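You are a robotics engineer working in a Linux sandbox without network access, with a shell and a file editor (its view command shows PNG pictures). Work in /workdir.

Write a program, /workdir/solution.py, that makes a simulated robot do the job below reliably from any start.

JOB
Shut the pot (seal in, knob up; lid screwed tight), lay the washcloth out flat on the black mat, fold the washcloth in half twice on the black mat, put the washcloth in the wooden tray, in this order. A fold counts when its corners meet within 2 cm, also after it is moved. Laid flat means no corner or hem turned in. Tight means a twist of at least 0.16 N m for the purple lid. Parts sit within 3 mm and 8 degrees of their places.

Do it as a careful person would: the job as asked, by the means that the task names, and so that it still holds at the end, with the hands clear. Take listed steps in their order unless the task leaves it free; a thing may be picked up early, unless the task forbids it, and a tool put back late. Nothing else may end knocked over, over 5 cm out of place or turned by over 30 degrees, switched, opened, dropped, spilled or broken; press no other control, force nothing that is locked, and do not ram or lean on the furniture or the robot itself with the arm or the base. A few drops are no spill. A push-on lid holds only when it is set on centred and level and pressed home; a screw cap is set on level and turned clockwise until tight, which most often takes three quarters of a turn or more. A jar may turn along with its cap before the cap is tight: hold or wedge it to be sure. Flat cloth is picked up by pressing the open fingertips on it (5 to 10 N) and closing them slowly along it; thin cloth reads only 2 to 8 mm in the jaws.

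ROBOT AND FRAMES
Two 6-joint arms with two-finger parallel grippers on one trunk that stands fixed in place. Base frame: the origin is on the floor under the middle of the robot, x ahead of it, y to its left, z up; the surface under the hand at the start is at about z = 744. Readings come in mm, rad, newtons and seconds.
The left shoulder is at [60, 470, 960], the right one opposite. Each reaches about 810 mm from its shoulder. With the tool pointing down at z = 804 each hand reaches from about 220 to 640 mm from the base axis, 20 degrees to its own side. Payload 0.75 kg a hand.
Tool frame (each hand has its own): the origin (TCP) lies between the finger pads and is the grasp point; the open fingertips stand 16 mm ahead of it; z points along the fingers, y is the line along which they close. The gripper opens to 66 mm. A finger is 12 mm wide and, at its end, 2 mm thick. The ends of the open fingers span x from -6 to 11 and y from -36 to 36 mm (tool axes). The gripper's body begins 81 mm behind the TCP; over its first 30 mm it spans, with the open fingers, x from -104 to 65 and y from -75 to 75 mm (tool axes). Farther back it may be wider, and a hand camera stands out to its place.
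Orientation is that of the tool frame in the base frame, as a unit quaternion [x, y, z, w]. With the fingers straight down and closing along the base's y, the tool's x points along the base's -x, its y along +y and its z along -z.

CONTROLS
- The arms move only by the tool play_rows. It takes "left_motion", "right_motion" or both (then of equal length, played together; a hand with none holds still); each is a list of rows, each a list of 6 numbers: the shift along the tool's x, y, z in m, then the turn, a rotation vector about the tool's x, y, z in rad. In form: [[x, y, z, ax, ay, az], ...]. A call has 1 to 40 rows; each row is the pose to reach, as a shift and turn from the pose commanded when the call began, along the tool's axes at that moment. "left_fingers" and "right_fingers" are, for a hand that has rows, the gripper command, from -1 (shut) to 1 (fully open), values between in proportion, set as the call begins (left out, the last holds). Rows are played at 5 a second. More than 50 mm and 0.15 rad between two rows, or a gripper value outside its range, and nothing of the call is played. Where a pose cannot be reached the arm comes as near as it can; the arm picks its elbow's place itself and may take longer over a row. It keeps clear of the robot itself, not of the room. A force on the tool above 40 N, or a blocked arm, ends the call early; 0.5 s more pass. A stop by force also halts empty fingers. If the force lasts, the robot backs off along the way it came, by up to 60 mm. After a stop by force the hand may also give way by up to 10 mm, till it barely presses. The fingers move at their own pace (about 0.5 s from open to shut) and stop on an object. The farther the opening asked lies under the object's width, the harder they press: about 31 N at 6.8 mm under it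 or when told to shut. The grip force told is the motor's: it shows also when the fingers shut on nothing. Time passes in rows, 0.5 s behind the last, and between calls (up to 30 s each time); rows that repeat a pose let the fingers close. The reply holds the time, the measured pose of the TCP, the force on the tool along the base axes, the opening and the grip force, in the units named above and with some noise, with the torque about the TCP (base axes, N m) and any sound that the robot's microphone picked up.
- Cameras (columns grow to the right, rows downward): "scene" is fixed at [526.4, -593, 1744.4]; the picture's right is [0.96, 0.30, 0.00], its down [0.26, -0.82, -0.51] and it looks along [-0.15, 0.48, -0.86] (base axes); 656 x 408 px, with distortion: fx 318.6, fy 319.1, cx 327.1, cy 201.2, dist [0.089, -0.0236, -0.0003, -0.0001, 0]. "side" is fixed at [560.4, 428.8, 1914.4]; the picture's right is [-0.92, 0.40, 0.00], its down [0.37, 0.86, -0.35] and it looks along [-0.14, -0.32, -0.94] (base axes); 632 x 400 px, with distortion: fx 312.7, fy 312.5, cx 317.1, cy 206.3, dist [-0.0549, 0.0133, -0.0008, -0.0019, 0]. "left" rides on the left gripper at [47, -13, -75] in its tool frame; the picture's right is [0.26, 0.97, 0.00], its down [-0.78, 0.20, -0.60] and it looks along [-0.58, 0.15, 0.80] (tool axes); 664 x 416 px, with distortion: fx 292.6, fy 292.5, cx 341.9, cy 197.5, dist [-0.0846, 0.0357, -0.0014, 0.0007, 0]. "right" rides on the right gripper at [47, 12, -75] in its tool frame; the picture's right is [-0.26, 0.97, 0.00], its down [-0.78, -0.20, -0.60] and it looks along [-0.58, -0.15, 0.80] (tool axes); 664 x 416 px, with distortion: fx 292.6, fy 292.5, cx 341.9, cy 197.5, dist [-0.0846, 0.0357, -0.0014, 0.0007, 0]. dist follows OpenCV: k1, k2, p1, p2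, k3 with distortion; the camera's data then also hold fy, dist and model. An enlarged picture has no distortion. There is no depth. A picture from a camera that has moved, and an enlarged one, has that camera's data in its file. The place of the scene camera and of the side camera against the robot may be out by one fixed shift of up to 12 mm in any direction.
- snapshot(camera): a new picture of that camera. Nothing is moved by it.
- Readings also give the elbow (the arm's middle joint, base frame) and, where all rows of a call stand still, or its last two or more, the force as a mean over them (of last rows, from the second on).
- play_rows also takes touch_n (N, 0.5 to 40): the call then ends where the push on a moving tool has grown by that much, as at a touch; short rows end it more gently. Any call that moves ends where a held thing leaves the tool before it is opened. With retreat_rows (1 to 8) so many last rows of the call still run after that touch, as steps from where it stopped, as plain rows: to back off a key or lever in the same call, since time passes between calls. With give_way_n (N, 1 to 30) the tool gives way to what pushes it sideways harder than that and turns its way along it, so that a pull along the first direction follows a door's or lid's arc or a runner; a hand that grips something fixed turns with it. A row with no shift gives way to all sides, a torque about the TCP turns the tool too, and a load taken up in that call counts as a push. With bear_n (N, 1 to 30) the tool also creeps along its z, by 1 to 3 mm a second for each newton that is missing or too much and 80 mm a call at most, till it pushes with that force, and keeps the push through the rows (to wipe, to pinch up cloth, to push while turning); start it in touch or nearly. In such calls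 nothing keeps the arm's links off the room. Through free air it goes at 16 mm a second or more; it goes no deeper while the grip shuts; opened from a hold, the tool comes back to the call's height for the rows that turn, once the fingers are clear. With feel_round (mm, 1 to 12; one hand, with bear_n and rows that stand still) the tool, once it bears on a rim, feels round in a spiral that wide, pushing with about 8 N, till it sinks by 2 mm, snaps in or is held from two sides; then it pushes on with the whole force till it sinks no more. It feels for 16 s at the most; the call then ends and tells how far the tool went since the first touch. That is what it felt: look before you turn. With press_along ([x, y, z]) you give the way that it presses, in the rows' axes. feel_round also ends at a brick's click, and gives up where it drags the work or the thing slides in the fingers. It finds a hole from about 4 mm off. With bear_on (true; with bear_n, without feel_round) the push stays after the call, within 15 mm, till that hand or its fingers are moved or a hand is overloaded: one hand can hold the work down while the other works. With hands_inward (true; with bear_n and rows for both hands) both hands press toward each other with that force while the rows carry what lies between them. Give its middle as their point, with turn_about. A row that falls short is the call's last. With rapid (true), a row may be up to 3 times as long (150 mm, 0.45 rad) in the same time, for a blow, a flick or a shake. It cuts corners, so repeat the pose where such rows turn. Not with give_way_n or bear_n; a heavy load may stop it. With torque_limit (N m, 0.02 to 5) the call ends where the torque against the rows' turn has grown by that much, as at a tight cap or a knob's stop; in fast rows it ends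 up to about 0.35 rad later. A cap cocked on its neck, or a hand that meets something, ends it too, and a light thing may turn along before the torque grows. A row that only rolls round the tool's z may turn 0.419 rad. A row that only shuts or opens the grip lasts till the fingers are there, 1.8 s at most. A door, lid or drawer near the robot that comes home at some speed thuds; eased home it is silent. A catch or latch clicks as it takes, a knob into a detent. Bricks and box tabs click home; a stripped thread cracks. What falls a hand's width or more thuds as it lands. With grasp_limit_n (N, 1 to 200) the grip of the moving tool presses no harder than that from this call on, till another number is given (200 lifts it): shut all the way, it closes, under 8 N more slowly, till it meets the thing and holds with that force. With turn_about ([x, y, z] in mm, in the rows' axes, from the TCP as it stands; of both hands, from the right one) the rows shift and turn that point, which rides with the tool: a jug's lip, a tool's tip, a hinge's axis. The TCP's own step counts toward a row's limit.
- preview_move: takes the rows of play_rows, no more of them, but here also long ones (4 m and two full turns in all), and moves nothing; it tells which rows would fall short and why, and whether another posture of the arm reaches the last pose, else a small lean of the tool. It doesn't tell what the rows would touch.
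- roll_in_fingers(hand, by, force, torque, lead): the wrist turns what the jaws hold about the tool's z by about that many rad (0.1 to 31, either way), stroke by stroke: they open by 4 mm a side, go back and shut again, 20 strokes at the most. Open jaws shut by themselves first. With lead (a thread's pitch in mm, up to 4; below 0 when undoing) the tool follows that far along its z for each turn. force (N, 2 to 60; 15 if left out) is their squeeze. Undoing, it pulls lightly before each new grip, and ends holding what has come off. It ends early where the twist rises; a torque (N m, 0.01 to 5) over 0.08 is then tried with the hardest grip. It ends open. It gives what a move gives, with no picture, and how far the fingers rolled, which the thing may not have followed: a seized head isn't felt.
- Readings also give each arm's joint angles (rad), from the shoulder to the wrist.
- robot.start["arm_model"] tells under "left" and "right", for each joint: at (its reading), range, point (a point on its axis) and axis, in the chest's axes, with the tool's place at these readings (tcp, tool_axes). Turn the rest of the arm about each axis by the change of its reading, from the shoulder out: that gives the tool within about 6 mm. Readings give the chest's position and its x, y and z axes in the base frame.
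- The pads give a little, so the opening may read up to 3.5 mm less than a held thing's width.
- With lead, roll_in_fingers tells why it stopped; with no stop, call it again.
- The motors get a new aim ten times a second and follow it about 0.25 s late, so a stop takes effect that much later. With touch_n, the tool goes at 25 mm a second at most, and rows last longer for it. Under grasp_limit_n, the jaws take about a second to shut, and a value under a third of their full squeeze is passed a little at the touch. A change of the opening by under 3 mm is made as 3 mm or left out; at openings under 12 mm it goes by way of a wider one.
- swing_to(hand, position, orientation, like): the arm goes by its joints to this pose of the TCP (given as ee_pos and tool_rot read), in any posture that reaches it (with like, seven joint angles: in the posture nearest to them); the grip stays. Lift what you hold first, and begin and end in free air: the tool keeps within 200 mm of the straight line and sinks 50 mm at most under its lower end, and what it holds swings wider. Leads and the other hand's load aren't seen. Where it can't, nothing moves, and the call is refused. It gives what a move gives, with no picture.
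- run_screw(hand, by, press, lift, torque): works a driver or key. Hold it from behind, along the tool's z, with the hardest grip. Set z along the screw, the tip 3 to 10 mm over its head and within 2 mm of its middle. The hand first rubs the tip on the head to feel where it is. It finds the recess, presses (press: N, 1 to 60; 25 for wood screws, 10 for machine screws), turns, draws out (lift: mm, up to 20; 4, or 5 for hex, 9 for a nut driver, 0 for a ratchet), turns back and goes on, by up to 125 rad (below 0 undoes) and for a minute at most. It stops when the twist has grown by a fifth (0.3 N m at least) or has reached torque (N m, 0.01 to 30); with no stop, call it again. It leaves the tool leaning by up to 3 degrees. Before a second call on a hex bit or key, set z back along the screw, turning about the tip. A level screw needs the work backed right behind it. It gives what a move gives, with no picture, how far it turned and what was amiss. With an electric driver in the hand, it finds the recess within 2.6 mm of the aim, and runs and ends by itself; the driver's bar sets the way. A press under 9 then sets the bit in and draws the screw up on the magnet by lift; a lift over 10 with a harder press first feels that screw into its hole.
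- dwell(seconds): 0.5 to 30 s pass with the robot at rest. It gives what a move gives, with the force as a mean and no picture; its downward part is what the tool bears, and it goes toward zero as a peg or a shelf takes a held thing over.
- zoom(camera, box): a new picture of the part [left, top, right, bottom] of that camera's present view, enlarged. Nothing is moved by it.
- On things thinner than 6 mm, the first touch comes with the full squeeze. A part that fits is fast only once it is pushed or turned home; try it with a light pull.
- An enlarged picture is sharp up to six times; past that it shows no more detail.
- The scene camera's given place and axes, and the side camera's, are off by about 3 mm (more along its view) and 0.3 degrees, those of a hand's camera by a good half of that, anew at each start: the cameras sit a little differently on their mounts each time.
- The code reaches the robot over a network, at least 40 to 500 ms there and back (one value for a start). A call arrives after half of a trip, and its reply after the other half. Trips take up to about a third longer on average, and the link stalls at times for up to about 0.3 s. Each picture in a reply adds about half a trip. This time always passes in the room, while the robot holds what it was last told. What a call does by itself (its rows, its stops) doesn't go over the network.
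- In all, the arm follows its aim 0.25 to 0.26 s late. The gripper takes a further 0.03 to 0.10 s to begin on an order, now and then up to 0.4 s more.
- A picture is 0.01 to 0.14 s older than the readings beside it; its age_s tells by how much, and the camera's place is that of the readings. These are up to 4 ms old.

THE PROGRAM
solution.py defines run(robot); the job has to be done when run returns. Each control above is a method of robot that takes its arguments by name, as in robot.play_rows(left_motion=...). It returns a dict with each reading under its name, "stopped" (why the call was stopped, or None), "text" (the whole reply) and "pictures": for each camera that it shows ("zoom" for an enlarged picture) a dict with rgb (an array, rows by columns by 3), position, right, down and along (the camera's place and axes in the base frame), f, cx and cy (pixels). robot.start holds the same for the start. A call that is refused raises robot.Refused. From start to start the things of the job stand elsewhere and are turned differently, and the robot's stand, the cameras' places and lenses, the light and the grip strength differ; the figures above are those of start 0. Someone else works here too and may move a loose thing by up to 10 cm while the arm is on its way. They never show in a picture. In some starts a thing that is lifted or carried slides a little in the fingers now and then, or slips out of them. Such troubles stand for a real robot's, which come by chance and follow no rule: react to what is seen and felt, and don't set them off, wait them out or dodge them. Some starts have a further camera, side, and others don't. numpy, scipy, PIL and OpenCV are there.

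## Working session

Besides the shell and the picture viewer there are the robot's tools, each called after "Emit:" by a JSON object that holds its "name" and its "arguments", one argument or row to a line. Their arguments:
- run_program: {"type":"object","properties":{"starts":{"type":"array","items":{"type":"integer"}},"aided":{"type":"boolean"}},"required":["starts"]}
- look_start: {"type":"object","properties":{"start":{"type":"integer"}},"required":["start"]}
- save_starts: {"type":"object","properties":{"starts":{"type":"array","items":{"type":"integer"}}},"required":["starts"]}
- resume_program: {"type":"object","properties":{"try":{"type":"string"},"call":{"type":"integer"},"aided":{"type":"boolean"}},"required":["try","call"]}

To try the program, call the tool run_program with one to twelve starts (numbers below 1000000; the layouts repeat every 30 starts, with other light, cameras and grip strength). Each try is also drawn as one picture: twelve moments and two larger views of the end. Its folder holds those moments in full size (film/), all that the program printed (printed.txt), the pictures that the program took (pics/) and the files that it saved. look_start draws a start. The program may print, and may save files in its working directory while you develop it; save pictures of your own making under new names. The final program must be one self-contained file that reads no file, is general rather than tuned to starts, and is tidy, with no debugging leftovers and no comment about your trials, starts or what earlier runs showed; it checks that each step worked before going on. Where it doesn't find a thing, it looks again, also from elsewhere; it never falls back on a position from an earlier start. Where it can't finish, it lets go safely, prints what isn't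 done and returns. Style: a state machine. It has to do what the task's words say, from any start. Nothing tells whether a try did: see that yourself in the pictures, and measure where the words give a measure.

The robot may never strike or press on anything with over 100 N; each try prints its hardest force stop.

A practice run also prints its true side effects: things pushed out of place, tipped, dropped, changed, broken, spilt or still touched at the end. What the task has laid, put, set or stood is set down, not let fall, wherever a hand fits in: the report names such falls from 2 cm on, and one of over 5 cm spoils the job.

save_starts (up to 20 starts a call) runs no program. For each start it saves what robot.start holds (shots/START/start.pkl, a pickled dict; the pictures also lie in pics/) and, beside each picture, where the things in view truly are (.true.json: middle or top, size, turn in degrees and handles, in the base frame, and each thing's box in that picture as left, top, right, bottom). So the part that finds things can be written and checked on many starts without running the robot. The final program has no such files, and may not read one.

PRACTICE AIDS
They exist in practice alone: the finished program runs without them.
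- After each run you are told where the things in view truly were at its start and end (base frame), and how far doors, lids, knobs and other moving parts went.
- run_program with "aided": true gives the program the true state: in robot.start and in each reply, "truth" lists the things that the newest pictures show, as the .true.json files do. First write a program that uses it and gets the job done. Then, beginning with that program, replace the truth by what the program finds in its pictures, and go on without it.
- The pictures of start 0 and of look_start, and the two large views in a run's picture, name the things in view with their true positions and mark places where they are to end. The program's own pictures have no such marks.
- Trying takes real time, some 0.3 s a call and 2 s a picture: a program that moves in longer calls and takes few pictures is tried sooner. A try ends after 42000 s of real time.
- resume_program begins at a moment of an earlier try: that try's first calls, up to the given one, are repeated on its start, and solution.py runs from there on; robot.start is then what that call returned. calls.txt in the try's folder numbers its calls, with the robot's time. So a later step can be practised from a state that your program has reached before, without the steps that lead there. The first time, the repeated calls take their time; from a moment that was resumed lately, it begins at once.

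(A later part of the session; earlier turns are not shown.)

```bash
cd /workdir && cat src/90_main.py src/75_cloth.py
```

```text
class Job:
    """The state machine. Each state does one step, checks it and returns the next state."""

    STEPS = ("shut the pot", "lay the washcloth flat", "fold the washcloth twice", "put the washcloth in the tray")
    # For each state: how often it may be entered, and the state to go on with after trouble in it.
    STATES = {
        "survey": (3, "survey"),
        "look_into_pot": (14, "look_into_pot"),
        "insert_seal": (5, "look_into_pot"),
        "press_seal": (10, "look_into_pot"),
        "centre_seal": (4, "look_into_pot"),
        "set_lid_on": (5, "set_lid_on"),
        "turn_lid": (10, "turn_lid"),
        "find_cloth": (20, "find_cloth"),
        "judge_cloth": (60, "find_cloth"),
        "groom": (20, "find_cloth"),
        "trail": (16, "find_cloth"),
        "stretch": (12, "find_cloth"),
        "lay": (12, "find_cloth"),
        "fold_once": (6, "find_cloth"),
        "fold_twice": (6, "find_cloth"),
        "stow": (6, "find_cloth"),
        "look_into_tray": (6, "find_cloth"),
    }

    def __init__(self, robot):
        self.rig = Rig(robot)
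        self.pot = self.cloth = None
        self.entered = dict.fromkeys(self.STATES, 0)
        self.steps_done = 0
        self.seal_is_out = True
        self.lid_turned = 0.0
        self.mends = self.grooms = 0

    def run(self, state="survey"):
        while state is not None and self.entered[state] < self.STATES[state][0]:
            enter_state(self, state)  # DEV
            self.entered[state] += 1
            try:
                state = getattr(self, state)()
            except Trouble as trouble:
                print(f"{state}: {trouble}")
                note_trouble(self, state, trouble)  # DEV
                self.let_go()
                state = self.STATES[state][1]
        self.let_go()
        park(self.rig)
        left = self.STEPS[self.steps_done:]
        print("Not done: " + "; ".join(left) if left else "Done.")

    def let_go(self):
        """Sets down what the hands hold."""
        try:
            if self.cloth is not None:
                self.cloth.hands.set_down(self.cloth.mat)
            elif self.pot is not None:
                self.pot.put_back()
        except Trouble as trouble:
            print(f"letting go: {trouble}")

    def survey(self):
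        rig = self.rig
        mat = find_mat(rig.first["scene"])
        if mat is None:
            park(rig)
            mat = find_mat(rig.look("scene"))
        if mat is None:
            raise Trouble("the mat was not found")
        note_mat(rig, mat)  # DEV
        if not calibrate_arms(rig, mat):
            raise Trouble("the hands' cameras do not agree on the mat")
        park(rig)
        walls = table_ends([rig.first["scene"], rig.look("scene")], mat) + [5, 22]
        log("walls", walls - mat.centre)  # DEV
        for arm in rig.arms:
            arm.walls = walls
        self.pot = PotWork(rig, mat)
        if PARAMS.get("skip_pot"): return skip_pot(self)  # DEV
        return "look_into_pot"

    def look_into_pot(self):
        return "insert_seal" if self.pot.find_open_pot() or self.seal_is_out else "press_seal"

    def insert_seal(self):
        self.seal_is_out = False
        self.pot.insert_seal()
        return "look_into_pot"

    def press_seal(self):
        """A seal that is not home is pressed again crosswise, and if that does not help it is centred anew."""
        presses = self.entered["press_seal"]
        depth = self.pot.press_seal(presses - 1)
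        self.seal_is_out = depth > 7.5
        if not self.seal_is_out and depth > 2.5:
            return "set_lid_on"
        if self.seal_is_out or presses % 3:
            raise Trouble("the seal is not home")
        return "centre_seal"

    def centre_seal(self):
        self.pot.find_open_pot()
        self.pot.centre_seal(self.entered["centre_seal"])
        return "look_into_pot"

    def set_lid_on(self):
        self.pot.find_pot(POT)
        self.pot.set_lid_on()
        return "turn_lid"

    def turn_lid(self):
        turned, resisted = self.pot.turn_lid()
        self.lid_turned += turned
        if not resisted or self.lid_turned < 1.5 * np.pi:
            return "turn_lid"
        self.steps_done = 1
        self.cloth = ClothWork(self.rig, self.pot.mat, self.pot.hover(CAPPED_POT, self.pot.pot))
        return "find_cloth"

    def find_cloth(self):
        self.steps_done = 1
        self.cloth.look()
        return "judge_cloth"

    def judge_cloth(self):
        """Picks the least that will get the cloth flat: stroking it, laying it again by a hem, or starting afresh."""
        cloth = self.cloth
        if cloth.lies_flat(groomed=self.grooms > 0):
            self.steps_done = 2
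            return "fold_once"
        if cloth.lies_spread and self.grooms < 2:
            return "groom"
        self.mends += 1
        if self.mends <= 2 and cloth.sheet.share > 0.45 and cloth.take_hem(likeliest=self.mends == 1):
            return "lay"
        return "trail"

    def groom(self):
        self.grooms += 1
        self.cloth.groom()
        return "judge_cloth"

    def trail(self):
        self.mends = 0
        self.cloth.pick_up()
        if self.cloth.trail():
            return "stretch"
        self.let_go()
        return "find_cloth"

    def stretch(self):
        self.cloth.stretch()
        self.cloth.take_neighbour()
        return "lay"

    def lay(self):
        self.grooms = 0
        self.cloth.lay()
        return "judge_cloth"

    def fold_once(self):
        """Every folding leaves creases, so a later one is judged a little less strictly."""
        self.mends = 0
        self.cloth.leeway = 1.5 * max(self.entered["fold_once"] - 2, 0)
        self.cloth.fold_once()
        return "fold_twice"

    def fold_twice(self):
        self.cloth.fold_twice()
        self.steps_done = 3
        return "stow"

    def stow(self):
        self.cloth.stow()
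        return "look_into_tray"

    def look_into_tray(self):
        cloth = self.cloth
        cloth.look_into_tray()
        if fail_once("stow"): raise Trouble("test")  # DEV
        if not cloth.lies_quartered or length(cloth.slip) > cloth.FOLD_TOLERANCE + cloth.leeway:
            raise Trouble("the folds have come apart")
        self.steps_done = 4
        return None


def run(robot):
    return dev_run(robot)  # DEV
    Job(robot).run()
class ClothWork:
    """Spreads, folds and stows the cloth."""

    LEFTWARDS = np.pi / 2
    NEARER, RIGHTWARDS = np.array([-1.0, 0.0]), np.array([0.0, -1.0])
    # The hands aim this far beyond the lower half's corner, since the corner that they hold falls short of them.
    OVERLAP = np.array([10.5, -1.0])
    # How far apart the corners of a fold may lie.
    FOLD_TOLERANCE = 20.0

    def __init__(self, rig, mat, pot):
        self.rig, self.mat, self.pot = rig, mat, pot
        self.hands = Hands(rig)
        self.left, self.right = self.hands.both
        self.lead, self.helper = self.hands.both
        self.view = self.sheet = self.hem = self.tail = self.tail_place = self.tray = self.slip = None
        self.hanging, self.misses, self.leeway = 0.0, 0, 0.0
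        self.tried = []

    def see(self, cameras, centre, half, z=CLOTH_Z):
        """The cloth round centre, as these cameras show it from where they are."""
        plan = Plan(centre, half, 1.0 if np.max(half) < 160 else 1.5)
        box = at_height(plan.xy[::10, ::10].reshape(-1, 2), z)
        view = ClothView(plan, [self.rig.look_at(camera, box) for camera in cameras], z)
        log_cloth(self.rig)  # DEV
        return view

    def watch(self, hands, centre, half, z=CLOTH_Z):
        """The cloth round centre, seen from above by these hands and by the scene camera."""
        arms = [hand.arm for hand in hands]
        self.rig.move({arm: [lifted(arm, 860), halfway(arm, lifted(arm, 860), watch_pose(arm, centre)),
                             watch_pose(arm, centre)] for arm in arms},
                      speed=200, rest=2, openings={arm: FULL_OPENING for arm in arms})
        view = self.see([arm.name for arm in arms] + ["scene"], centre, half, z)
        if not view.found:
            raise Trouble("the cloth is not where it was")
        return view

    def locate(self):
        """Where the cloth lies, roughly."""
        park(self.rig)
        scene = self.rig.look("scene")
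        self.mat = find_mat(scene) or self.mat
        plan = Plan(self.mat.place([30, 0]), [280, 620], 3)
        view = ClothView(plan, [scene])
        for arm, side in ((self.rig.left, 380), (self.rig.right, -380), (self.rig.left, 0)):
            if not view.found:
                self.rig.move({arm: watch_pose(arm, self.mat.place([0, side]))}, speed=200, rest=2)
                view = ClothView(plan, [self.rig.look(arm.name)])
        if not view.found:
            raise Trouble("the cloth was not found")
        return view.middle

    def look(self, centre=None, half=260):
        centre = self.locate() if centre is None else centre
        hands = [hand for hand in self.hands.both if hand.arm.side * centre[1] > -200]
        self.view = self.watch(hands, centre, half)
        self.sheet = Sheet(self.view)

    def floor(self, spot):
        """The height of what the cloth lies on at this spot, over the mat's."""
        if self.tray is not None and (np.abs(self.tray.local(spot.place)) < TRAY_HALF).all():
            return TRAY_FLOOR_Z - MAT_Z
        on_mat = any(self.mat.holds(spot.place + depth * spot.inward, -3) for depth in (-8, Hand.SCOOP_DEPTH))
        return 0.0 if on_mat else TABLE_Z - MAT_Z

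    def has_room(self, spot):
        """Whether fingers at this spot keep clear of the pot and of the tray's walls."""
        by_wall = self.tray is not None and -24 < (np.abs(self.tray.local(spot.place)) - TRAY_HALF).max() < TRAY_WALL + 28
        return not by_wall and length(spot.place - self.pot[:2]) > 75

    def look_closely(self, spots, plan, z=CLOTH_Z):
        """Brings each hand over its spot, as plan(hand, spot) tells; returns the spots as they show from there."""
        self.hands.hover({hand: plan(hand, spot) for hand, spot in spots.items()})
        seen = {}
        for hand, spot in spots.items():
            view = self.see([hand.arm.name], spot.place + 20 * spot.inward, 80, z)
            seen[hand] = spot.seen_in(view) if view.found else None
            if seen[hand] is None:
                raise Trouble("from close by the cloth does not look as it did")
            log("  close look", hand.arm.name, spot.place, seen[hand].place - spot.place, "err", corner_error(self.rig, seen[hand].place))  # DEV
        return seen

    def take(self, spots, plan, z=CLOTH_Z, thickness=0.3):
        """Pinches each hand's spot as plan(hand, spot) tells, till the jaws hold this thickness.

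        Returns the spots as they showed from close by."""
        spots, empty = dict(spots), list(spots)
        for self.misses in range(3):
            spots.update(self.look_closely({hand: spots[hand] for hand in empty}, plan, z))
            self.hands.pinch({hand: plan(hand, spots[hand]) for hand in empty})
            empty = [hand for hand in empty if hand.arm.opening <= thickness]
            if not empty:
                self.misses = 0
                return spots
            self.hands.release(empty)
        self.misses = 0
        raise Trouble("the fingers got no hold of the cloth")

    def take_tip(self, hand, corner, way):
        """Scoops a corner by as little as will hold, since a deep scoop may double its tip over."""
        def plan(hand, corner):
            depth = (Hand.TIP_DEPTH, Hand.FULL_DEPTH, Hand.FULL_DEPTH + 7)[self.misses]
            return hand.plan_scoop(corner.tip, self.floor(corner), (way,), depth)

        return self.take({hand: corner}, plan)[hand]

    def edges(self):
        """Places to pick the cloth up by. Best is a hem beside a corner: it then hangs with one corner lowest."""
        view, choices = self.view, []
        for corner in view.true_corners:
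            for way, run in zip((1, -1), corner.hems):
                if run >= 54:
                    distance = min(run - 12, 78)
                    choices.append((400 + 50 * corner.score + distance, Edge(corner.view, corner.index + way * distance // 2)))
        for index in range(0, len(view.outline), 8):
            beside = view.along(index, np.arange(-24, 25, 4))
            if view.clear[index] and all(length(corner.place - beside[6]) > 50 for corner in view.corners):
                choices.append((length(beside[6] - view.middle) - 12 * fit_line(beside)[2], Edge(view, index)))
        return [edge for _, edge in sorted(choices, key=lambda choice: -choice[0])
                if self.has_room(edge) and all(length(edge.place - place) > 25 for place in self.tried[-3:])]

    def pick_up(self):
        """Takes the cloth by an edge, with the hand that leans least for it, and lifts it clear."""
        def plan(hand, edge):
            return hand.plan_scoop(edge, self.floor(edge), depth=Hand.FULL_DEPTH + 4 * self.misses)

        for edge in self.edges():
            pinches = {hand: plan(hand, edge) for hand in self.hands.both}
            leans = {hand: length(pinch.stance[4:]) for hand, pinch in pinches.items() if pinch is not None}
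            if leans:
                break
        else:
            raise Trouble("the cloth is out of reach")
        self.tried.append(edge.place)
        self.lead, self.helper = self.hands.both[::1 if min(leans, key=leans.get) is self.left else -1]
        park(self.rig, [self.helper.arm])
        self.take({self.lead: edge}, plan)
        self.hands.carry([self.hands.raised([self.lead], 60),
                          {self.lead: stance(self.view.middle, 400, self.lead.stance[3])}], 180)

    def trail(self):
        """Lets the cloth hang and drags it over the mat, so that its lowest corner trails flat before the other hand.

        Returns whether it hung long enough to be stretched between that corner and the hand."""
        hand, eye, side = self.lead, self.helper.arm, self.lead.arm.side
        x, y = self.mat.centre
        place = np.array([x - 110, y / 2 + side * 60])
        self.hands.carry([{hand: stance(place, 450, hand.arm.azimuth(place))}], 180)
        self.rig.move({eye: aim_pose(eye, eye.shoulder + [230, side * 40, -10], hand.place - 260 * UP)}, speed=200, rest=2)
        self.hanging = hanging = hanging_length(self.rig.look(eye.name), hand.place)
        log("HANG", hand.arm.name, self.hanging, hang_truth(self.rig, hand.place))  # DEV
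        if hanging < 120:
            raise Trouble("the cloth does not hang from the hand")
        park(self.rig, [eye])
        self.tail_place = np.array([np.clip(x - 140, 350, 420), np.clip(-side * 60, y - 110, y + 110)])
        way = heading(side * np.arcsin(min((170 + side * (y - self.tail_place[1])) / 360, 0.7)))

        def dragged(distance, z):
            return {hand: stance(self.tail_place + distance * way, z, hand.stance[3])}
< truncated lines 349-433 >
...      return hem.stances(np.array([x, y]), z, self.LEFTWARDS, flips)

        self.hands.carry([self.hands.raised(self.hands.both, 120), at(x, 310), at(far, 320)], rest=5)
        show_hands(self.rig, "hem", 200)  # DEV
        self.hands.carry([at(far - 10, 280), at(far - 80, 235), at(near + 50, 55, hem.trailing()),
                          at(near, 8, hem.trailing())], 130)
        self.hands.lay_corners(self.hands.both, self.NEARER, 5)
        self.look(self.flat_place, 210)

    def smooth(self, corner, other):
        """Strokes the hem out to this corner, while the second hand holds it down near the other one."""
        hand, holder = self.hands.both[::1 if corner.place[1] > other.place[1] else -1]
        outward = unit(corner.place - other.place)
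        inward = across(outward) * np.sign(across(outward) @ corner.inward)
        self.hands.stroke({hand: hand.plan_stroke(corner.place + 8 * inward - 65 * outward, 1.5, 77 * outward, 3.0),
                           holder: holder.plan_stroke(other.place + 25 * inward + 45 * outward, 1.5, -0.1 * outward, 9.0)})

    def groom(self):
        """Strokes a spread cloth flat: unrolls tips that are turned in, smooths the hems and draws out their slack."""
        sheet, hands = self.sheet, self.hands
        for corners in ((sheet.far_left, sheet.far_right), (sheet.near_left, sheet.near_right)):
            unrolled = {hand: hand.plan_stroke(corner.place + 17 * corner.inward, 3.0, 22 * corner.inward, 4.0)
                        for hand, corner in zip(hands.both, corners) if sheet.bluntness[corner] > TURNED_TIP}
            if unrolled:
                hands.stroke(unrolled)
            slack = CLOTH_SIDE - length(corners[0].place - corners[1].place)
            for corner, other in (corners, corners[::-1]):
                if sheet.bluntness[corner] > RAISED_TIP or slack > (6 if corner.place[0] < sheet.middle[0] else 16):
                    self.smooth(corner, other)
        tugs = {}
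        for hand, near, far in ((self.left, sheet.near_left, sheet.far_left), (self.right, sheet.near_right, sheet.far_right)):
            slack, way = CLOTH_SIDE - length(near.place - far.place), unit(near.place - far.place)
            if slack > 10:
                tugs[hand] = hand.plan_stroke(near.place + 16 * near.inward - 5 * way, 1.5, (slack + 4) * way, 3.0)
        if tugs:
            hands.stroke(tugs)
        self.look(self.flat_place, 210)

    @property
    def lies_spread(self):
        """Whether the cloth lies open on the mat, square to the robot and within both hands' reach."""
        return (self.sheet.measures(CLOTH_SIDE, CLOTH_SIDE, 36, 15, 20) and self.sheet.share > 0.9
                and abs(self.sheet.turn) < 0.3 and self.lies_on_mat and length(self.sheet.middle - self.flat_place) < 75)

    def lies_flat(self, groomed):
        """Whether no corner or hem is turned in. Tips that still stand up after grooming are creased, and stay so."""
        sheet = self.sheet
        share, slack, bluntness = (0.955, 18, TURNED_TIP) if groomed else (0.97, 11, RAISED_TIP)
        return (self.lies_spread and sheet.share > share and sheet.sides.min() > CLOTH_SIDE - slack
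                and max(sheet.bluntness.values()) < bluntness)

    @property
    def lies_on_mat(self):
        return all(self.mat.holds(place, -3) for place in self.sheet.places)

    @property
    def lies_halved(self):
        sheet, leeway = self.sheet, self.leeway
        return (sheet.measures(CLOTH_SIDE / 2, CLOTH_SIDE, 13 + leeway, 10 + leeway, 12 + leeway) and abs(sheet.turn) < 0.3
                and max(sheet.bluntness[sheet.far_left], sheet.bluntness[sheet.far_right]) < TURNED_TIP + leeway)

    @property
    def lies_quartered(self):
        """Whether it is a neat square. Where one half falls short of the other, the side with the four hems grows."""
        leeway = self.leeway
        return self.sheet.measures(CLOTH_SIDE / 2, CLOTH_SIDE / 2, np.array([15, 24, 15, 15]) + 3 * leeway,
                                   np.array([14, 12, 13, 13]) + leeway, 14 + leeway)

    def lay_fold(self, end, way):
        """Lifts the ridge that both hands hold, so that the halves hang together, and draws them along way to end."""
        hands, run = self.hands, 195
        span = self.left.stance[:2] - self.right.stance[:2]
        turned = wrap(bearing(way) - np.pi / 2 - bearing(span), np.pi)
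        axis, first = heading(bearing(span) + turned), {hand: hand.stance for hand in hands.both}

        def at(back, z):
            return {hand: stance(end - back * way + hand.arm.side * length(span) / 2 * axis, z, start[3] + turned, start[4:])
                    for hand, start in first.items()}

        hands.carry([hands.raised(first, 60), hands.raised(first, 175), at(run, 175)], 120, rest=4)
        show_hands(self.rig, "hang", 130); rel(self.rig, "hang")  # DEV
        hands.carry([at(run - 10, 135), at(run - 60, 98), at(45, 42), at(0, 14)], 100, rest=2)
        hands.release(hands.both)

    def fold_once(self):
        """Pinches up the middle of both side hems and lays the fold towards the robot."""
        sheet = self.sheet
        rel(self.rig, "flat")  # DEV
        spots = {self.left: Spot.between(sheet.far_left, sheet.near_left),
                 self.right: Spot.between(sheet.near_right, sheet.far_right)}
        self.take({hand: Spot(spot.place + 2.5 * self.NEARER, spot.inward) for hand, spot in spots.items()},
                  lambda hand, spot: hand.plan_ridge(spot, 12, 1.5, 1))
        end = np.array([max(self.mat.centre[0] - 185, 330), self.mat.centre[1] - 55])
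        self.lay_fold(end, self.NEARER)
        self.look(end - 60 * self.NEARER, [140, 210])
        rel(self.rig, "fold1")  # DEV
        if fail_once("fold1"): raise Trouble("test")  # DEV
        if not (self.lies_halved and self.lies_on_mat):
            raise Trouble("the first fold is not neat")

    def stagger(self):
        """Slides the strip's upper layer a little to the right: it will have the longer way round the second fold."""
        sheet, hand = self.sheet, self.right
        along = unit(sheet.far_right.place - sheet.far_left.place)
        place = sheet.far_left.place + 90 * along - 25 * across(along)
        self.hands.stroke({hand: hand.plan_stroke(place, 3.0, 11 * along, 3.0)})
        self.rig.move({hand.arm: hand.arm.pose.shifted(np.array([-60, -140, 40]))})
        rel(self.rig, "staggered")  # DEV

    def take_end(self):
        """Takes the strip's left end by both corners; returns where its open corner lay."""
        far, near, z = self.left, self.right, CLOTH_Z + CLOTH_THICKNESS

        def plan(hand, corner):
            if hand is far:
                return hand.plan_scoop(corner.beside(corner.leg_along(self.NEARER)), 0.0, (1,))
            spot = corner.beside(corner.leg_along(self.RIGHTWARDS), 16 + 6 * self.misses)
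            return hand.plan_scoop(spot, 0.0, (1,), 16 + 2 * self.misses, 1.3)

        open_corner = self.look_closely({far: self.sheet.far_left}, plan, z)[far].place
        self.rig.move({far.arm: within_reach(far.arm, far.arm.pose.shifted(np.array([35, 45, 20])))})
        closed_corner = self.take({near: self.sheet.near_left}, plan, z)[near].place
        span = open_corner - closed_corner
        self.hands.slip_under(far, near, Rectangle(closed_corner, bearing(span)), length(span))
        return Rectangle(open_corner, bearing(span))

    def fold_twice(self):
        """Lets the strip hang by its left end, trails its tail over the mat, and brings that end back on top of it.

        The strip is turned a little on the way, so that the new fold comes to face the tray."""
        hands, far, near = self.hands, self.left, self.right
        rel(self.rig, "start")  # DEV
        self.stagger()
        start = self.take_end()
        rel(self.rig, "pinched")  # DEV
        first = {hand: hand.stance for hand in hands.both}

        def at(end, back, z, lean=0.45, out=0.0):
            """The held end, this far back from where end has its open corner."""
            rises = {far: 0.0, near: np.interp(z, [60, 160], [0, -12])}
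            leans = {far: np.array([0.0, -lean]), near: np.array([0.3, 0.45])}
            return {hand: stance(end.place(start.local(held[:2]) + [out, -back]), z + rises[hand],
                                 held[3] + end.yaw - start.yaw, leans[hand] @ end.axes) for hand, held in first.items()}

        x, y = self.mat.centre - 105
        folded = Rectangle([max(x, 400), max(y, -20, (x - 475) / 2)], 0.25)
        tail, notch = Rectangle(folded.place([CLOTH_SIDE / 4, CLOTH_SIDE / 4]), folded.yaw), 0.0
        hands.carry([at(start, 30, 130), at(tail, -105, 305)], 130, rest=5)
        rel(self.rig, "hang"); show_hands(self.rig, "hang", 130)  # DEV
        hands.carry([at(tail, -95, 272), at(tail, -25, 228), at(tail, 150, 160)], 110, rest=2)
        hands.carry([at(tail, 130, 138), at(tail, 85, 108, out=10)], 100, rest=2)
        rel(self.rig, "tail")  # DEV
        tail, notch = self.find_tail(tail) or (tail, notch)
        for back, z in ((75, 98), (52, 82)):
            hands.carry([at(tail, back, z, out=18)], 80, rest=2)
            dump('own', np.hstack([self.rig.look(n).rgb for n in (LEFT, RIGHT)]))  # DEV
            seen = self.find_tail(tail)
            if seen is not None:
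                tail, notch = seen
                break
        if notch > self.FOLD_TOLERANCE + self.leeway:
            raise Trouble("the corners of the strip's tail do not meet")
        tail = Rectangle(tail.place(self.OVERLAP), tail.yaw)
        hands.carry([at(tail, 45, 62), at(tail, 15, 31, 0.65), at(tail, 0, 18, 0.8)], 80, rest=2)
        rel(self.rig, "placed")  # DEV
        hands.release([near], 20)
        hands.slip_out(far, tail.axes[1])
        self.look(tail.place([-CLOTH_SIDE / 4, -CLOTH_SIDE / 4]), 150)
        rel(self.rig, "fold2"); corner_shots(self, (LEFT, RIGHT), CLOTH_Z + 4)  # DEV
        if fail_once("fold2"): raise Trouble("test")  # DEV
        if not (self.lies_quartered and self.lies_on_mat):
            raise Trouble("the second fold is not neat")

    def find_tail(self, tail):
        """The tip of the lower layer at the strip's tail, and how far the tip of the upper layer lies from it.

        The left hand looks from under the end that it holds; None if the corner does not show."""
        view = self.see([LEFT], tail.place([-15, -15]), 110, CLOTH_Z + CLOTH_THICKNESS)
        corners = [corner for corner in view.corners
                   if length(corner.place - tail.centre) < 75 and corner.inward @ unit(-tail.axes.sum(axis=0)) > 0.75]
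        if not corners:
            log("TAIL not seen")  # DEV
            return None
        rough = max(corners, key=lambda corner: corner.place @ tail.axes.sum(axis=0))
        hem, edge = (fit_line(view.along(rough.index, way * np.arange(18, reach, 2)))[1] for way, reach in ((1, 44), (-1, 70)))
        yaw = tail.yaw + np.clip(wrap(bearing(across(edge) - 0.5 * hem) - tail.yaw), -0.15, 0.15)
        near = view.along(rough.index, np.arange(-36, 37, 2))
        outer, inner = (near[np.argmax(near @ heading(yaw + slant))] for slant in (0.3, np.pi / 2 - 0.3))
        log("TAIL off plan", tail.local((outer + inner) / 2), "turn", np.degrees(wrap(np.array([bearing(across(edge)), bearing(-hem)]) - tail.yaw)), "notch", inner - outer, "at", (outer + inner) / 2)  # DEV
        return Rectangle(outer, yaw), length(outer - inner)

    def find_tray(self):
        pictures = [self.rig.look("scene")]
        if self.right.pinch is None:
            arm = self.rig.right
            self.rig.move({arm: watch_pose(arm, self.mat.place([20, -380]))}, speed=200, rest=2)
            pictures.append(self.rig.look(arm.name))
        return find_tray(pictures, self.mat)

    def follow_tray(self):
        tray = self.find_tray()
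        if tray is not None and length(tray.centre - self.tray.centre) > 20:
            self.tray = tray

    def take_fold(self):
        """Scoops the middle of the second fold. The left hand draws the top layer taut, so that the fold stands up."""
        def plan(hand, spot):
            pinch = hand.plan_scoop(spot, 0.0, (-1,), 16 + 2 * self.misses, 2, margin=9)
            if pinch is not None:
                pinch.press, pinch.follow = 3.5, 9.0
            return pinch

        spot = Spot.between(self.sheet.near_right, self.sheet.far_right)
        corner = Rectangle(self.sheet.far_left.place, bearing(spot.inward) - self.LEFTWARDS)
        landing = stance(corner.place([-60, -35]), 5.0, corner.yaw, [0.2, -0.55] @ corner.axes)
        try:
            self.hands.land({self.left: Pinch(landing, 0.0, spot.inward, 14 * spot.inward, 3.0)})
            rel(self.rig, "pulled"); log("  pull", (self.left.arm.pose.p + self.left.arm.pose.R @ lowest_nip(0.2) - MAT_Z * UP - landing[:3]), self.left.arm.force)  # DEV
            return self.take({self.right: spot}, plan, CLOTH_Z + 3, 1.2)[self.right]
        finally:
            self.hands.lift([self.left])
            park(self.rig, [self.rig.left])

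    def stow(self):
        """Takes the cloth by its second fold and draws it, low, over the rim and into the tray."""
        hand, hands = self.right, self.hands
        self.tray = self.find_tray()
        if self.tray is None:
            raise Trouble("the tray was not found")
        spot = self.take_fold()
        rel(self.rig, "clamped")  # DEV
        first = hand.stance

        def at(back, z):
            along = np.clip(self.tray.local(first[:2])[0], -45, 45)
            return {hand: stance(self.tray.place([along, back + 3 - CLOTH_SIDE / 4]), z, self.tray.yaw)}

        hands.carry([{hand: first + np.r_[-distance * spot.inward, z, 0, 0, 0]} for distance, z in ((5, 15), (40, 42))], 80)
        self.follow_tray()
        hands.carry([at(205, 66), at(130, 66)], 90)
        self.follow_tray()
        hands.carry([at(90, 56), at(35, 35), at(0, 12)], 90, rest=2)
        rel(self.rig, "in tray")  # DEV
        hands.release([hand], 24)

    def look_into_tray(self):
        """Sees how the cloth lies in the tray, and by how much its top layer's tip has slid off the others'."""
        self.view = self.watch([self.right], self.tray.centre, 190, TRAY_FLOOR_Z + 4)
        self.sheet = sheet = Sheet(self.view)
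        rel(self.rig, "stowed"); corner_shots(self, (RIGHT,), TRAY_FLOOR_Z + 6)  # DEV
        view = self.see([RIGHT], sheet.middle, 125, TRAY_FLOOR_Z + 6)
        self.tray = self.find_tray() or self.tray
        if not (view.found and (np.abs(self.tray.local(sheet.places)) < TRAY_HALF + 8).all()):
            raise Trouble("the cloth does not lie within the tray")
        yaw = bearing(sheet.near_left.place - sheet.near_right.place) - self.LEFTWARDS
        corner = Rectangle(view.outline[np.argmax(view.outline @ heading(yaw + 1.15))], yaw)
        self.slip = -corner.local(view.top_tip(corner))
        log("SLIP", self.slip, "yaw", np.degrees(yaw))  # DEV
```

```bash
cd /workdir && sed -n 155,250p src/75_cloth.py
```

```text
        park(self.rig, [eye])
        self.tail_place = np.array([np.clip(x - 140, 350, 420), np.clip(-side * 60, y - 110, y + 110)])
        way = heading(side * np.arcsin(min((170 + side * (y - self.tail_place[1])) / 360, 0.7)))

        def dragged(distance, z):
            return {hand: stance(self.tail_place + distance * way, z, hand.stance[3])}

        self.hands.carry([dragged(-130, hanging + 30)], 180, rest=3)
        self.hands.carry([dragged(10, hanging - 45), dragged(hanging - 50, 90), dragged(hanging - 10, 20)])
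        return hanging > 285

    def stretch(self):
        """Takes the trailing corner too and drags the cloth sideways on, so that a neighbouring corner trails."""
        head, hands = self.lead.place[:2], self.hands
        view = self.watch([self.helper], 0.8 * self.tail_place + 0.2 * head, 190)
        ends = [corner for corner in view.true_corners + view.corners + [SheetCorner(view, unit(self.tail_place - head))]
                if length(corner.place - head) > np.linalg.norm(view.outline - head, axis=1).max() - 20]
        if not ends:
            raise Trouble("no corner trails")
        self.tail = self.take_tip(self.helper, ends[0], self.lead.arm.side)
        span = self.left.stance[:2] - self.right.stance[:2]
        width, turned = max(length(span), self.hanging - 20), self.LEFTWARDS - bearing(span)
        yaws = {self.lead: self.lead.stance[3] + turned, self.helper: self.helper.stance[3]}
        x, y = np.clip(self.mat.centre[0] - 220, 265, 330), self.mat.centre[1] - 5

        def dragged(distance, z):
            return {hand: stance([x + distance, y + hand.arm.side * width / 2], z, yaw) for hand, yaw in yaws.items()}

        hands.carry([hands.raised(yaws, 180), dragged(0, 280)], rest=4)
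        hands.carry([dragged(120, 185), dragged(300, 70), dragged(340, 20)])
        hands.release([self.lead])

    def take_neighbour(self):
        """Takes the corner that now trails; the stripes tell which hem joins it to the one that is held."""
        held, side = self.helper.place[:2], self.lead.arm.side
        view = self.watch([self.lead], held + [-170, side * 150], 200)
        corners = [corner for corner in view.true_corners + view.corners + [SheetCorner(view, self.NEARER)]
                   if 190 < length(corner.place - held) < 310 and (corner.legs @ unit(held - corner.place)).max() > 0.75]
        if not corners:
            raise Trouble("no second corner trails")
        corner = min(corners, key=lambda corner: corner.place[0] - 60 * corner.score + 20 * isinstance(corner, SheetCorner))
        corner = self.take_tip(self.lead, corner, -side)
        leg = corner.leg_along(held - corner.place)
        tail_leg = self.tail.striped if leg == corner.striped else 1 - self.tail.striped
        self.hem = Hem({self.lead: corner, self.helper: self.tail},
                       {self.lead: corner.legs[leg], self.helper: self.tail.legs[tail_leg]})

    def take_hem(self, likeliest):
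        """Takes the hem of a nearly open cloth that is likeliest to mend it, or else the opposite one.

        Returns False if none is within reach."""
        def way(hand, corner):
            return corner.leg_along(hand.arm.side * (b.place - a.place))

        def plan(hand, corner):
            spot = corner.beside(way(hand, corner))
            turn_of_hand = -np.sign(across(hand.arm.side * (b.place - a.place)) @ corner.inward)
            lean_apart = max(CLOTH_SIDE - 8 - length(a.place - b.place), 0.0) / 160
            return hand.plan_scoop(spot, self.floor(spot), (turn_of_hand,), Hand.SCOOP_DEPTH + 3 * self.misses, pitch=lean_apart)

        def cost(pair):
            a, b = pair
            return nearness * (a.place[0] + b.place[0]) + 0.02 * (b.place[1] - a.place[1]) + sum(c.score < 0.45 for c in pair) * 3

        sheet = self.sheet
        square = sheet.measures(CLOTH_SIDE, CLOTH_SIDE, 25, 20, 25)
        far_hem_fine = square and max(sheet.bluntness[sheet.far_left], sheet.bluntness[sheet.far_right]) < TURNED_TIP
        nearness = 0.02 if far_hem_fine == likeliest else -0.02
        corners = sheet.corners if square else self.view.true_corners
        pairs = [(a, b) for a in corners for b in corners
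                 if 235 < length(a.place - b.place) < CLOTH_SIDE + 20 and a.place[1] > b.place[1] - 80]
        for a, b in sorted(pairs, key=cost):
            if plan(self.left, a) is not None and plan(self.right, b) is not None:
                taken = self.take({self.left: a, self.right: b}, plan)
                self.hem = Hem(taken, {hand: corner.legs[way(hand, corner)] for hand, corner in taken.items()})
                return True
        return False

    @property
    def flat_place(self):
        """Where the middle of the open cloth is to lie: on the mat, and within both hands' reach."""
        return np.maximum(self.mat.centre - 45, [470, 0])

    def lay(self):
        """Lets the cloth hang by its hem and draws it flat over the mat, towards the robot."""
        hem, (x, y) = self.hem, self.flat_place
        near = x - CLOTH_SIDE / 2 + Hand.SCOOP_DEPTH
        far = min(near + 370, 735, self.left.arm.walls[0] - 60)

        def at(x, z, flips=Hem.HANGING):
            return hem.stances(np.array([x, y]), z, self.LEFTWARDS, flips)

        self.hands.carry([self.hands.raised(self.hands.both, 120), at(x, 310), at(far, 320)], rest=5)
        show_hands(self.rig, "hem", 200)  # DEV
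        self.hands.carry([at(far - 10, 280), at(far - 80, 235), at(near + 50, 55, hem.trailing()),
                          at(near, 8, hem.trailing())], 130)
```

```bash
cd /workdir && cat src/70_hand.py
```

```text
def stance(nip, z, yaw, lean=(0.0, 0.0)):
    """Where a hand's nip is, over the mat; which way its camera looks; which way, and how far, its fingers point out."""
    return np.r_[nip[:2], z, yaw, lean]


def stance_pose(at, nip):
    axes = tool_axes(at[3], length(at[4:]), bearing(at[4:]))
    return Pose(at[:3] + MAT_Z * UP - axes @ nip, axes)


class Pinch:
    """A planned pinch. A scoop has one fingertip on the cloth and the other beside its edge, which it slips under."""

    def __init__(self, landing, opening, inward, draw=(0.0, 0.0), press=6.0):
        """The hand presses on its fingertips and draws them along; while it shuts them, it moves on inwards by follow."""
        self.stance, self.opening, self.inward, self.press, self.follow = landing, opening, inward, press, 0.0
        self.draw = at_height(draw, 0.0)
        self.nip = lowest_nip(landing[4:] @ heading(landing[3]))

    @property
    def pose(self):
        return stance_pose(self.stance, self.nip)


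class Hand:
    """An arm that pinches and carries cloth, led by stances."""

    # The inner fingertip lands this far inside the hem: any deeper, and the hem is pinched double and stays creased.
    SCOOP_DEPTH, SCOOP_MARGIN, SCOOP_DRAW = 19.0, 6.5, 7.0
    TIP_DEPTH, FULL_DEPTH = 16.0, 24.5
    # Between fingertips any closer together, the cloth is too stiff to buckle.
    RIDGE_OPENING = 44.0

    def __init__(self, arm):
        self.arm = arm
        self.stance = None
        self.pinch = None
        self.nip = lowest_nip(0.0)

    @property
    def place(self):
        pose = self.arm.pose
        return pose.p + pose.R @ self.nip

    @property
    def holds(self):
        return self.pinch is not None and self.arm.opening > 0.15

    def pose(self, at):
        """The stance's pose, turned back, leaning out or back and at last drawn in as reach demands."""
        azimuth = self.arm.azimuth(at)
        at, outward = np.r_[at[:3], np.clip(at[3], azimuth - 2.65, azimuth + 2.65), at[4:]], heading(azimuth)
        for drawn in np.arange(0, 200, 8):
            for lean in sorted(np.arange(-0.6, 1.55 - at[4:] @ outward, 0.03), key=abs):
                pose = stance_pose(at + np.r_[-drawn * outward, 0, 0, lean * outward], self.nip)
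                if self.arm.reaches(pose, self.arm.STRETCH - 5):
                    return pose
        raise Trouble(f"the {self.arm.name} hand cannot carry the cloth there")

    def level_stance(self, place, z, yaws, freedom, pitch=0.0, roll=np.zeros(2)):
        """The stance with both fingertips level at place but for roll, near this pitch and one of these yaws.

        None if it is out of reach."""
        choices = []
        for yaw in yaws:
            yaw = self.arm.azimuth(place) + wrap(yaw - self.arm.azimuth(place))
            for change in np.arange(-freedom, freedom + 0.01, 0.1):
                for tilt in sorted(np.arange(-0.6, 0.9, 0.05), key=lambda tilt: abs(tilt - pitch - 0.01)):
                    side = across(heading(yaw + change))
                    choice = stance(place, z, yaw + change, tilt * heading(yaw + change) + (roll @ side) * side)
                    if self.arm.reaches(stance_pose(choice, lowest_nip(tilt)).shifted(-8 * UP), self.arm.STRETCH + 15):
                        cost = tilt ** 2 + 2 * change ** 2 + 0.02 * abs(yaw - self.arm.azimuth(place))
                        choices.append((cost, len(choices), choice))
                        break
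        return min(choices)[2] if choices else None

    def plan_scoop(self, spot, floor, ways=(-1, 1), depth=SCOOP_DEPTH, layers=1, pitch=0.0, margin=SCOOP_MARGIN):
        """Shuts across this spot of the cloth's outline, with the outer fingertip rolled down to the floor.

        On a fold the inner fingertip is kept where it landed, or it would drag the top layer along."""
        opening, inward, thickness = depth + margin, spot.inward, layers * CLOTH_THICKNESS
        middle = spot.place + (depth - opening / 2) * inward
        yaws = [bearing(inward) + way * np.pi / 2 for way in ways]
        landing = self.level_stance(middle, floor + 0.5 + thickness / 2, yaws, 0.4, pitch, thickness / opening * inward)
        if landing is None:
            return None
        inner = across(heading(landing[3]))
        inner *= np.sign(inner @ inward)
        return Pinch(landing, opening, inward, (self.SCOOP_DRAW if layers <= 1 else opening / 2) * inner)

    def plan_ridge(self, spot, depth, z, way, pitch=0.0):
        """Shuts along the rim, so that the cloth rises in a ridge. way is 1 with the camera looking inwards, else -1."""
        landing = self.level_stance(spot.place + depth * spot.inward, z, [bearing(way * spot.inward)], 0.1, pitch)
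        return None if landing is None else Pinch(landing, self.RIDGE_OPENING, spot.inward)

    def plan_stroke(self, place, z, draw, press, freedom=0.4):
        """Presses the nearly shut fingertips on the cloth and draws them along, broadside on."""
        landing = self.level_stance(place, z, [bearing(draw) + way * np.pi / 2 for way in (-1, 1)], freedom)
        return None if landing is None else Pinch(landing, 0.0, -unit(draw), draw, press)


class Hem:
    """A hem that both hands hold by its scooped corners.

    Its axis is the bearing from the right hand to the left. A hand's flip tells how far the cloth has swung
    over under it: SAME_FACE as it was scooped, HANGING, or TURNED_OVER."""

    SAME_FACE, HANGING, TURNED_OVER = -1.0, 0.0, 1.0

    def __init__(self, corners, ways):
        """ways: for each hand, which way this hem ran from its corner when that was scooped."""
        self.width = CLOTH_SIDE
        self.sides, self.yaws, self.twists = {}, {}, {}
        for hand, way in ways.items():
            corner, pinch = corners[hand], hand.pinch
            side = self.sides[hand] = np.sign(across(way) @ corner.inward)
            self.width -= max((pinch.stance[:2] - corner.place) @ way, 8.0)
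            self.yaws[hand] = pinch.stance[3] - bearing(pinch.inward) + side * np.pi / 2
            self.twists[hand] = side * np.clip(np.arcsin(np.clip(way @ pinch.inward, -1, 1)), 0.0, 1.1)

    def stances(self, middle, z, axis, flips=HANGING):
        found = {}
        for hand, twist in self.twists.items():
            hanging = wrap(self.yaws[hand] + axis + (hand.arm.side + 1) * np.pi / 2)
            flip = flips[hand] if isinstance(flips, dict) else flips
            found[hand] = stance(middle + hand.arm.side * self.width / 2 * heading(axis), z, hanging + flip * twist)
        return found

    def trailing(self):
        """The flips with which the cloth lies to the right of the axis."""
        return {hand: self.SAME_FACE if side == hand.arm.side else self.TURNED_OVER
                for hand, side in self.sides.items()}


class Hands:
    """What both hands do with cloth."""

    GRIP, LOOSE = 30.0, 26.0

    def __init__(self, rig):
        self.rig = rig
        self.left, self.right = self.both = Hand(rig.left), Hand(rig.right)

    def hover(self, pinches):
        """Brings each open hand over the place of its pinch, a little back so that its camera sees that."""
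        if None in pinches.values():
            raise Trouble("the cloth is out of reach")
        paths = {}
        for hand, pinch in pinches.items():
            goal = pinch.pose
            above = within_reach(hand.arm, goal.shifted(at_height(-20 * heading(pinch.stance[3]), 10.0) - 62 * goal.R[:, 2]))
            paths[hand.arm] = [halfway(hand.arm, hand.arm.pose, above), above]
        if self.rig.move(paths, openings={arm: FULL_OPENING for arm in paths}, rest=2):
            raise Trouble("the hand did not get to the cloth")

    def land(self, pinches):
        """Presses the open fingertips down for each hand's pinch, all at once."""
        if None in pinches.values():
            raise Trouble("the cloth is out of reach")
        approach, landing = {}, {}
        for hand, pinch in pinches.items():
            arm, goal = hand.arm, pinch.pose
            pressed = arm.pushing(goal, -pinch.press * UP)
            above = goal.shifted(10 * UP - 22 * goal.R[:, 2])
            approach[arm] = [halfway(arm, arm.pose, above), above, arm.pushing(goal, 12 * UP), arm.pushing(goal, 5 * UP)]
            landing[arm] = [arm.pushing(goal, 2 * UP), goal, pressed, pressed.shifted(pinch.draw)]
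        if (self.rig.move(approach, openings={hand.arm: pinch.opening for hand, pinch in pinches.items()}, rest=1)
                or self.rig.move(landing, speed=30, rest=1, touching=True)):
            raise Trouble("the hand did not get to the cloth")

    def stroke(self, strokes):
        """Lands the fingertips, draws them along and lifts them."""
        self.hover(strokes)
        self.land(strokes)
        for hand, s in strokes.items(): log("  stroked", hand.arm.name, s.stance[:3], "by", hand.place - MAT_Z * UP - s.stance[:3], hand.arm.force)  # DEV
        self.lift(strokes)

    def lift(self, hands):
        self.rig.move({hand.arm: within_reach(hand.arm, hand.arm.pose.shifted(40 * UP)) for hand in hands}, speed=80)

    def pinch(self, pinches):
        """Lands the fingertips and shuts them."""
        self.land(pinches)
        for hand, pinch in pinches.items():
            hand.pinch, hand.nip = pinch, pinch.nip
            log("  landed", hand.arm.name, pinch.stance[:3], "off", hand.place - pinch.stance[:3] - MAT_Z * UP, "yaw", np.degrees(pinch.stance[3]), "lean", np.degrees(pinch.stance[4:]), "roll", np.degrees(hand.arm.pose.R[:2, 2] @ pinch.inward), hand.arm.force)  # DEV
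        if any(pinch.follow for pinch in pinches.values()):
            goals = {hand.arm: hand.arm.aim.shifted(at_height(pinch.follow * pinch.inward, 0.0))
                     for hand, pinch in pinches.items()}
            self.rig.move(goals, speed=30, rest=3, touching=True, openings=dict.fromkeys(goals, 0), grasp_limit_n=self.GRIP)
        else:
            self.rig.shut([hand.arm for hand in pinches], self.GRIP)
        for hand, pinch in pinches.items():
            hand.stance = np.r_[hand.place - MAT_Z * UP, pinch.stance[3:]]
            log("  shut", hand.arm.name, hand.arm.opening, "moved", hand.stance[:3] - pinch.stance[:3], "roll", np.degrees(hand.arm.pose.R[:2, 2] @ pinch.inward), hand.arm.force)  # DEV
        peek(self.rig, [hand.arm for hand in pinches])  # DEV

    def carry(self, stops, speed=150.0, rest=1):
        """Leads the hands, in step, through the stops; each stop gives their stances."""
        hands = list(stops[0])
        goals = {hand.arm: [] for hand in hands}
        for stop in stops:
            changes = np.array([stop[hand] - hand.stance for hand in hands])
            steps = int(max(np.abs(changes[:, :3]).max() / 60, np.abs(changes[:, 3:]).max() / 0.4)) + 1
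            for hand in hands:
                goals[hand.arm] += [hand.pose(s) for s in np.linspace(hand.stance, stop[hand], steps + 1)[1:]]
                hand.stance = stop[hand]
        stopped = self.rig.move(goals, speed=speed, rest=rest, openings=dict.fromkeys(goals, 0), grasp_limit_n=200)
        for hand in hands: log("  carried", hand.arm.name, hand.arm.opening, hand.place - MAT_Z * UP, "off", hand.place - hand.stance[:3] - MAT_Z * UP, "yaw", np.degrees(hand.stance[3]), "tilt", np.degrees(tilt_of(hand.arm.pose.R)))  # DEV
        if stopped or not all(hand.holds for hand in hands):
            raise Trouble("the cloth slipped or the hand was stopped")

    def raised(self, hands, z):
        return {hand: np.r_[hand.stance[:2], z, hand.stance[3:]] for hand in hands}

    def release(self, hands, opening=32.0):
        """Opens the fingers and lifts them off the cloth; then opens them wide, so that no fold stays wedged in them."""
        arms = [hand.arm for hand in hands]
        self.rig.still(arms, 2, {arm: opening for arm in arms})
        for hand in hands:
            hand.pinch = None
        for rise, width in ((16, opening), (45, FULL_OPENING)):
            self.rig.move({arm: within_reach(arm, arm.pose.shifted(rise * UP)) for arm in arms},
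                          speed=80, openings=dict.fromkeys(arms, width))

    def lay_corners(self, hands, outward, z):
        """Lets the scooped corners go and brushes each over at this height, across the fingers and outwards."""
        self.rig.still([hand.arm for hand in hands], 2, {hand.arm: self.LOOSE for hand in hands})
        paths = {}
        for hand in hands:
            hand.pinch = None
            way = across(heading(hand.stance[3]))
            way *= np.sign(way @ outward)
            low = z + abs(hand.arm.pose.R[2, 1]) * self.LOOSE / 2
            paths[hand.arm] = [hand.pose(np.r_[hand.stance[:2] + distance * way, height, hand.stance[3:]])
                               for distance, height in ((4, low), (20, low), (24, low + 60))]
        self.rig.move(paths, speed=70)

    def slip_under(self, hand, holder, end, width):
        """Takes both layers at the open corner of a folded end, whose other corner the holder has scooped.

        A fingertip only rides over a lower layer that lies flat. So the holder raises the hem, and the leaning hand
        puts one finger under it and follows it to the corner. end has its origin at the holder's corner."""
        arm, roll, wide, entry, last = hand.arm, 0.55, 52.0, 55.0, width - 25

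        def under(along, depth=12.0, z=2.0, opening=wide):
            """The lower fingertip is this deep under the hem."""
            return stance(end.place([along, -depth - opening / 2 * np.cos(roll)]),
                          z + (opening / 2 + 2) * np.sin(roll), end.yaw, -roll * end.axes[1])

        hand.nip = lowest_nip(0.0)
        self.carry([{holder: stance(holder.stance, 62, holder.stance[3], [0.3, 0.75] @ end.axes)}], 80)
        holder.stance = self.raised([holder], 20)[holder]
        way_in = [hand.pose(at) for at in (under(last, -60, 55), under(entry + 10, -35, 12), under(entry, -8))]
        if (self.rig.move({arm: way_in}, speed=120, rest=1, openings={arm: wide})
                or self.rig.move({arm: hand.pose(under(entry))}, speed=40, rest=1)
                or self.rig.move({arm: hand.pose(under(last)), holder.arm: holder.pose(holder.stance)}, speed=50, rest=1)):
            raise Trouble("the finger did not get under the cloth")
        for opening in (wide * 2 / 3, wide / 3):
            hand.stance = under(last, opening=opening)
            self.rig.move({arm: hand.pose(hand.stance)}, openings={arm: opening}, rest=1)
        self.rig.shut([arm], self.GRIP)
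        hand.pinch = Pinch(hand.stance, wide, -end.axes[1])
        log("  shut", arm.name, arm.opening, "off", hand.place - MAT_Z * UP - hand.stance[:3])  # DEV
        peek(self.rig, [arm])  # DEV

    def slip_out(self, hand, outward):
        """Opens the leaning hand a little and draws its lower finger out from under the hem."""
        self.rig.still([hand.arm], 2, {hand.arm: 14})
        hand.pinch = None
        self.rig.move({hand.arm: [hand.pose(hand.stance + np.r_[distance * outward, rise, 0, 0, 0])
                                  for distance, rise in ((25, 4), (35, 60))]}, speed=70)

    def set_down(self, mat):
        """Brings whatever is still held over the mat, lowers it there and lets go."""
        empty = [hand for hand in self.both if hand.pinch is not None and not hand.holds]
        if empty:
            self.release(empty)
            park(self.rig, [hand.arm for hand in empty])
        hands = [hand for hand in self.both if hand.holds]
        if any(hand.place[2] > MAT_Z + 45 for hand in hands):
            middle = np.mean([hand.place[:2] for hand in hands], axis=0)
            shift = mat.place(np.clip(mat.local(middle), [-90, -110], [0, 110])) - middle
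            paths = {}
            for hand in hands:
                arm, place = hand.arm, hand.place - MAT_Z * UP
                yaw = arm.azimuth(place) + arm.roll(arm.pose)
                paths[arm] = [hand.pose(stance(place[:2] + shift, z, yaw)) for z in (max(place[2], 45), 25)]
            self.rig.move(paths, speed=120)
        if hands:
            self.release(hands)
```

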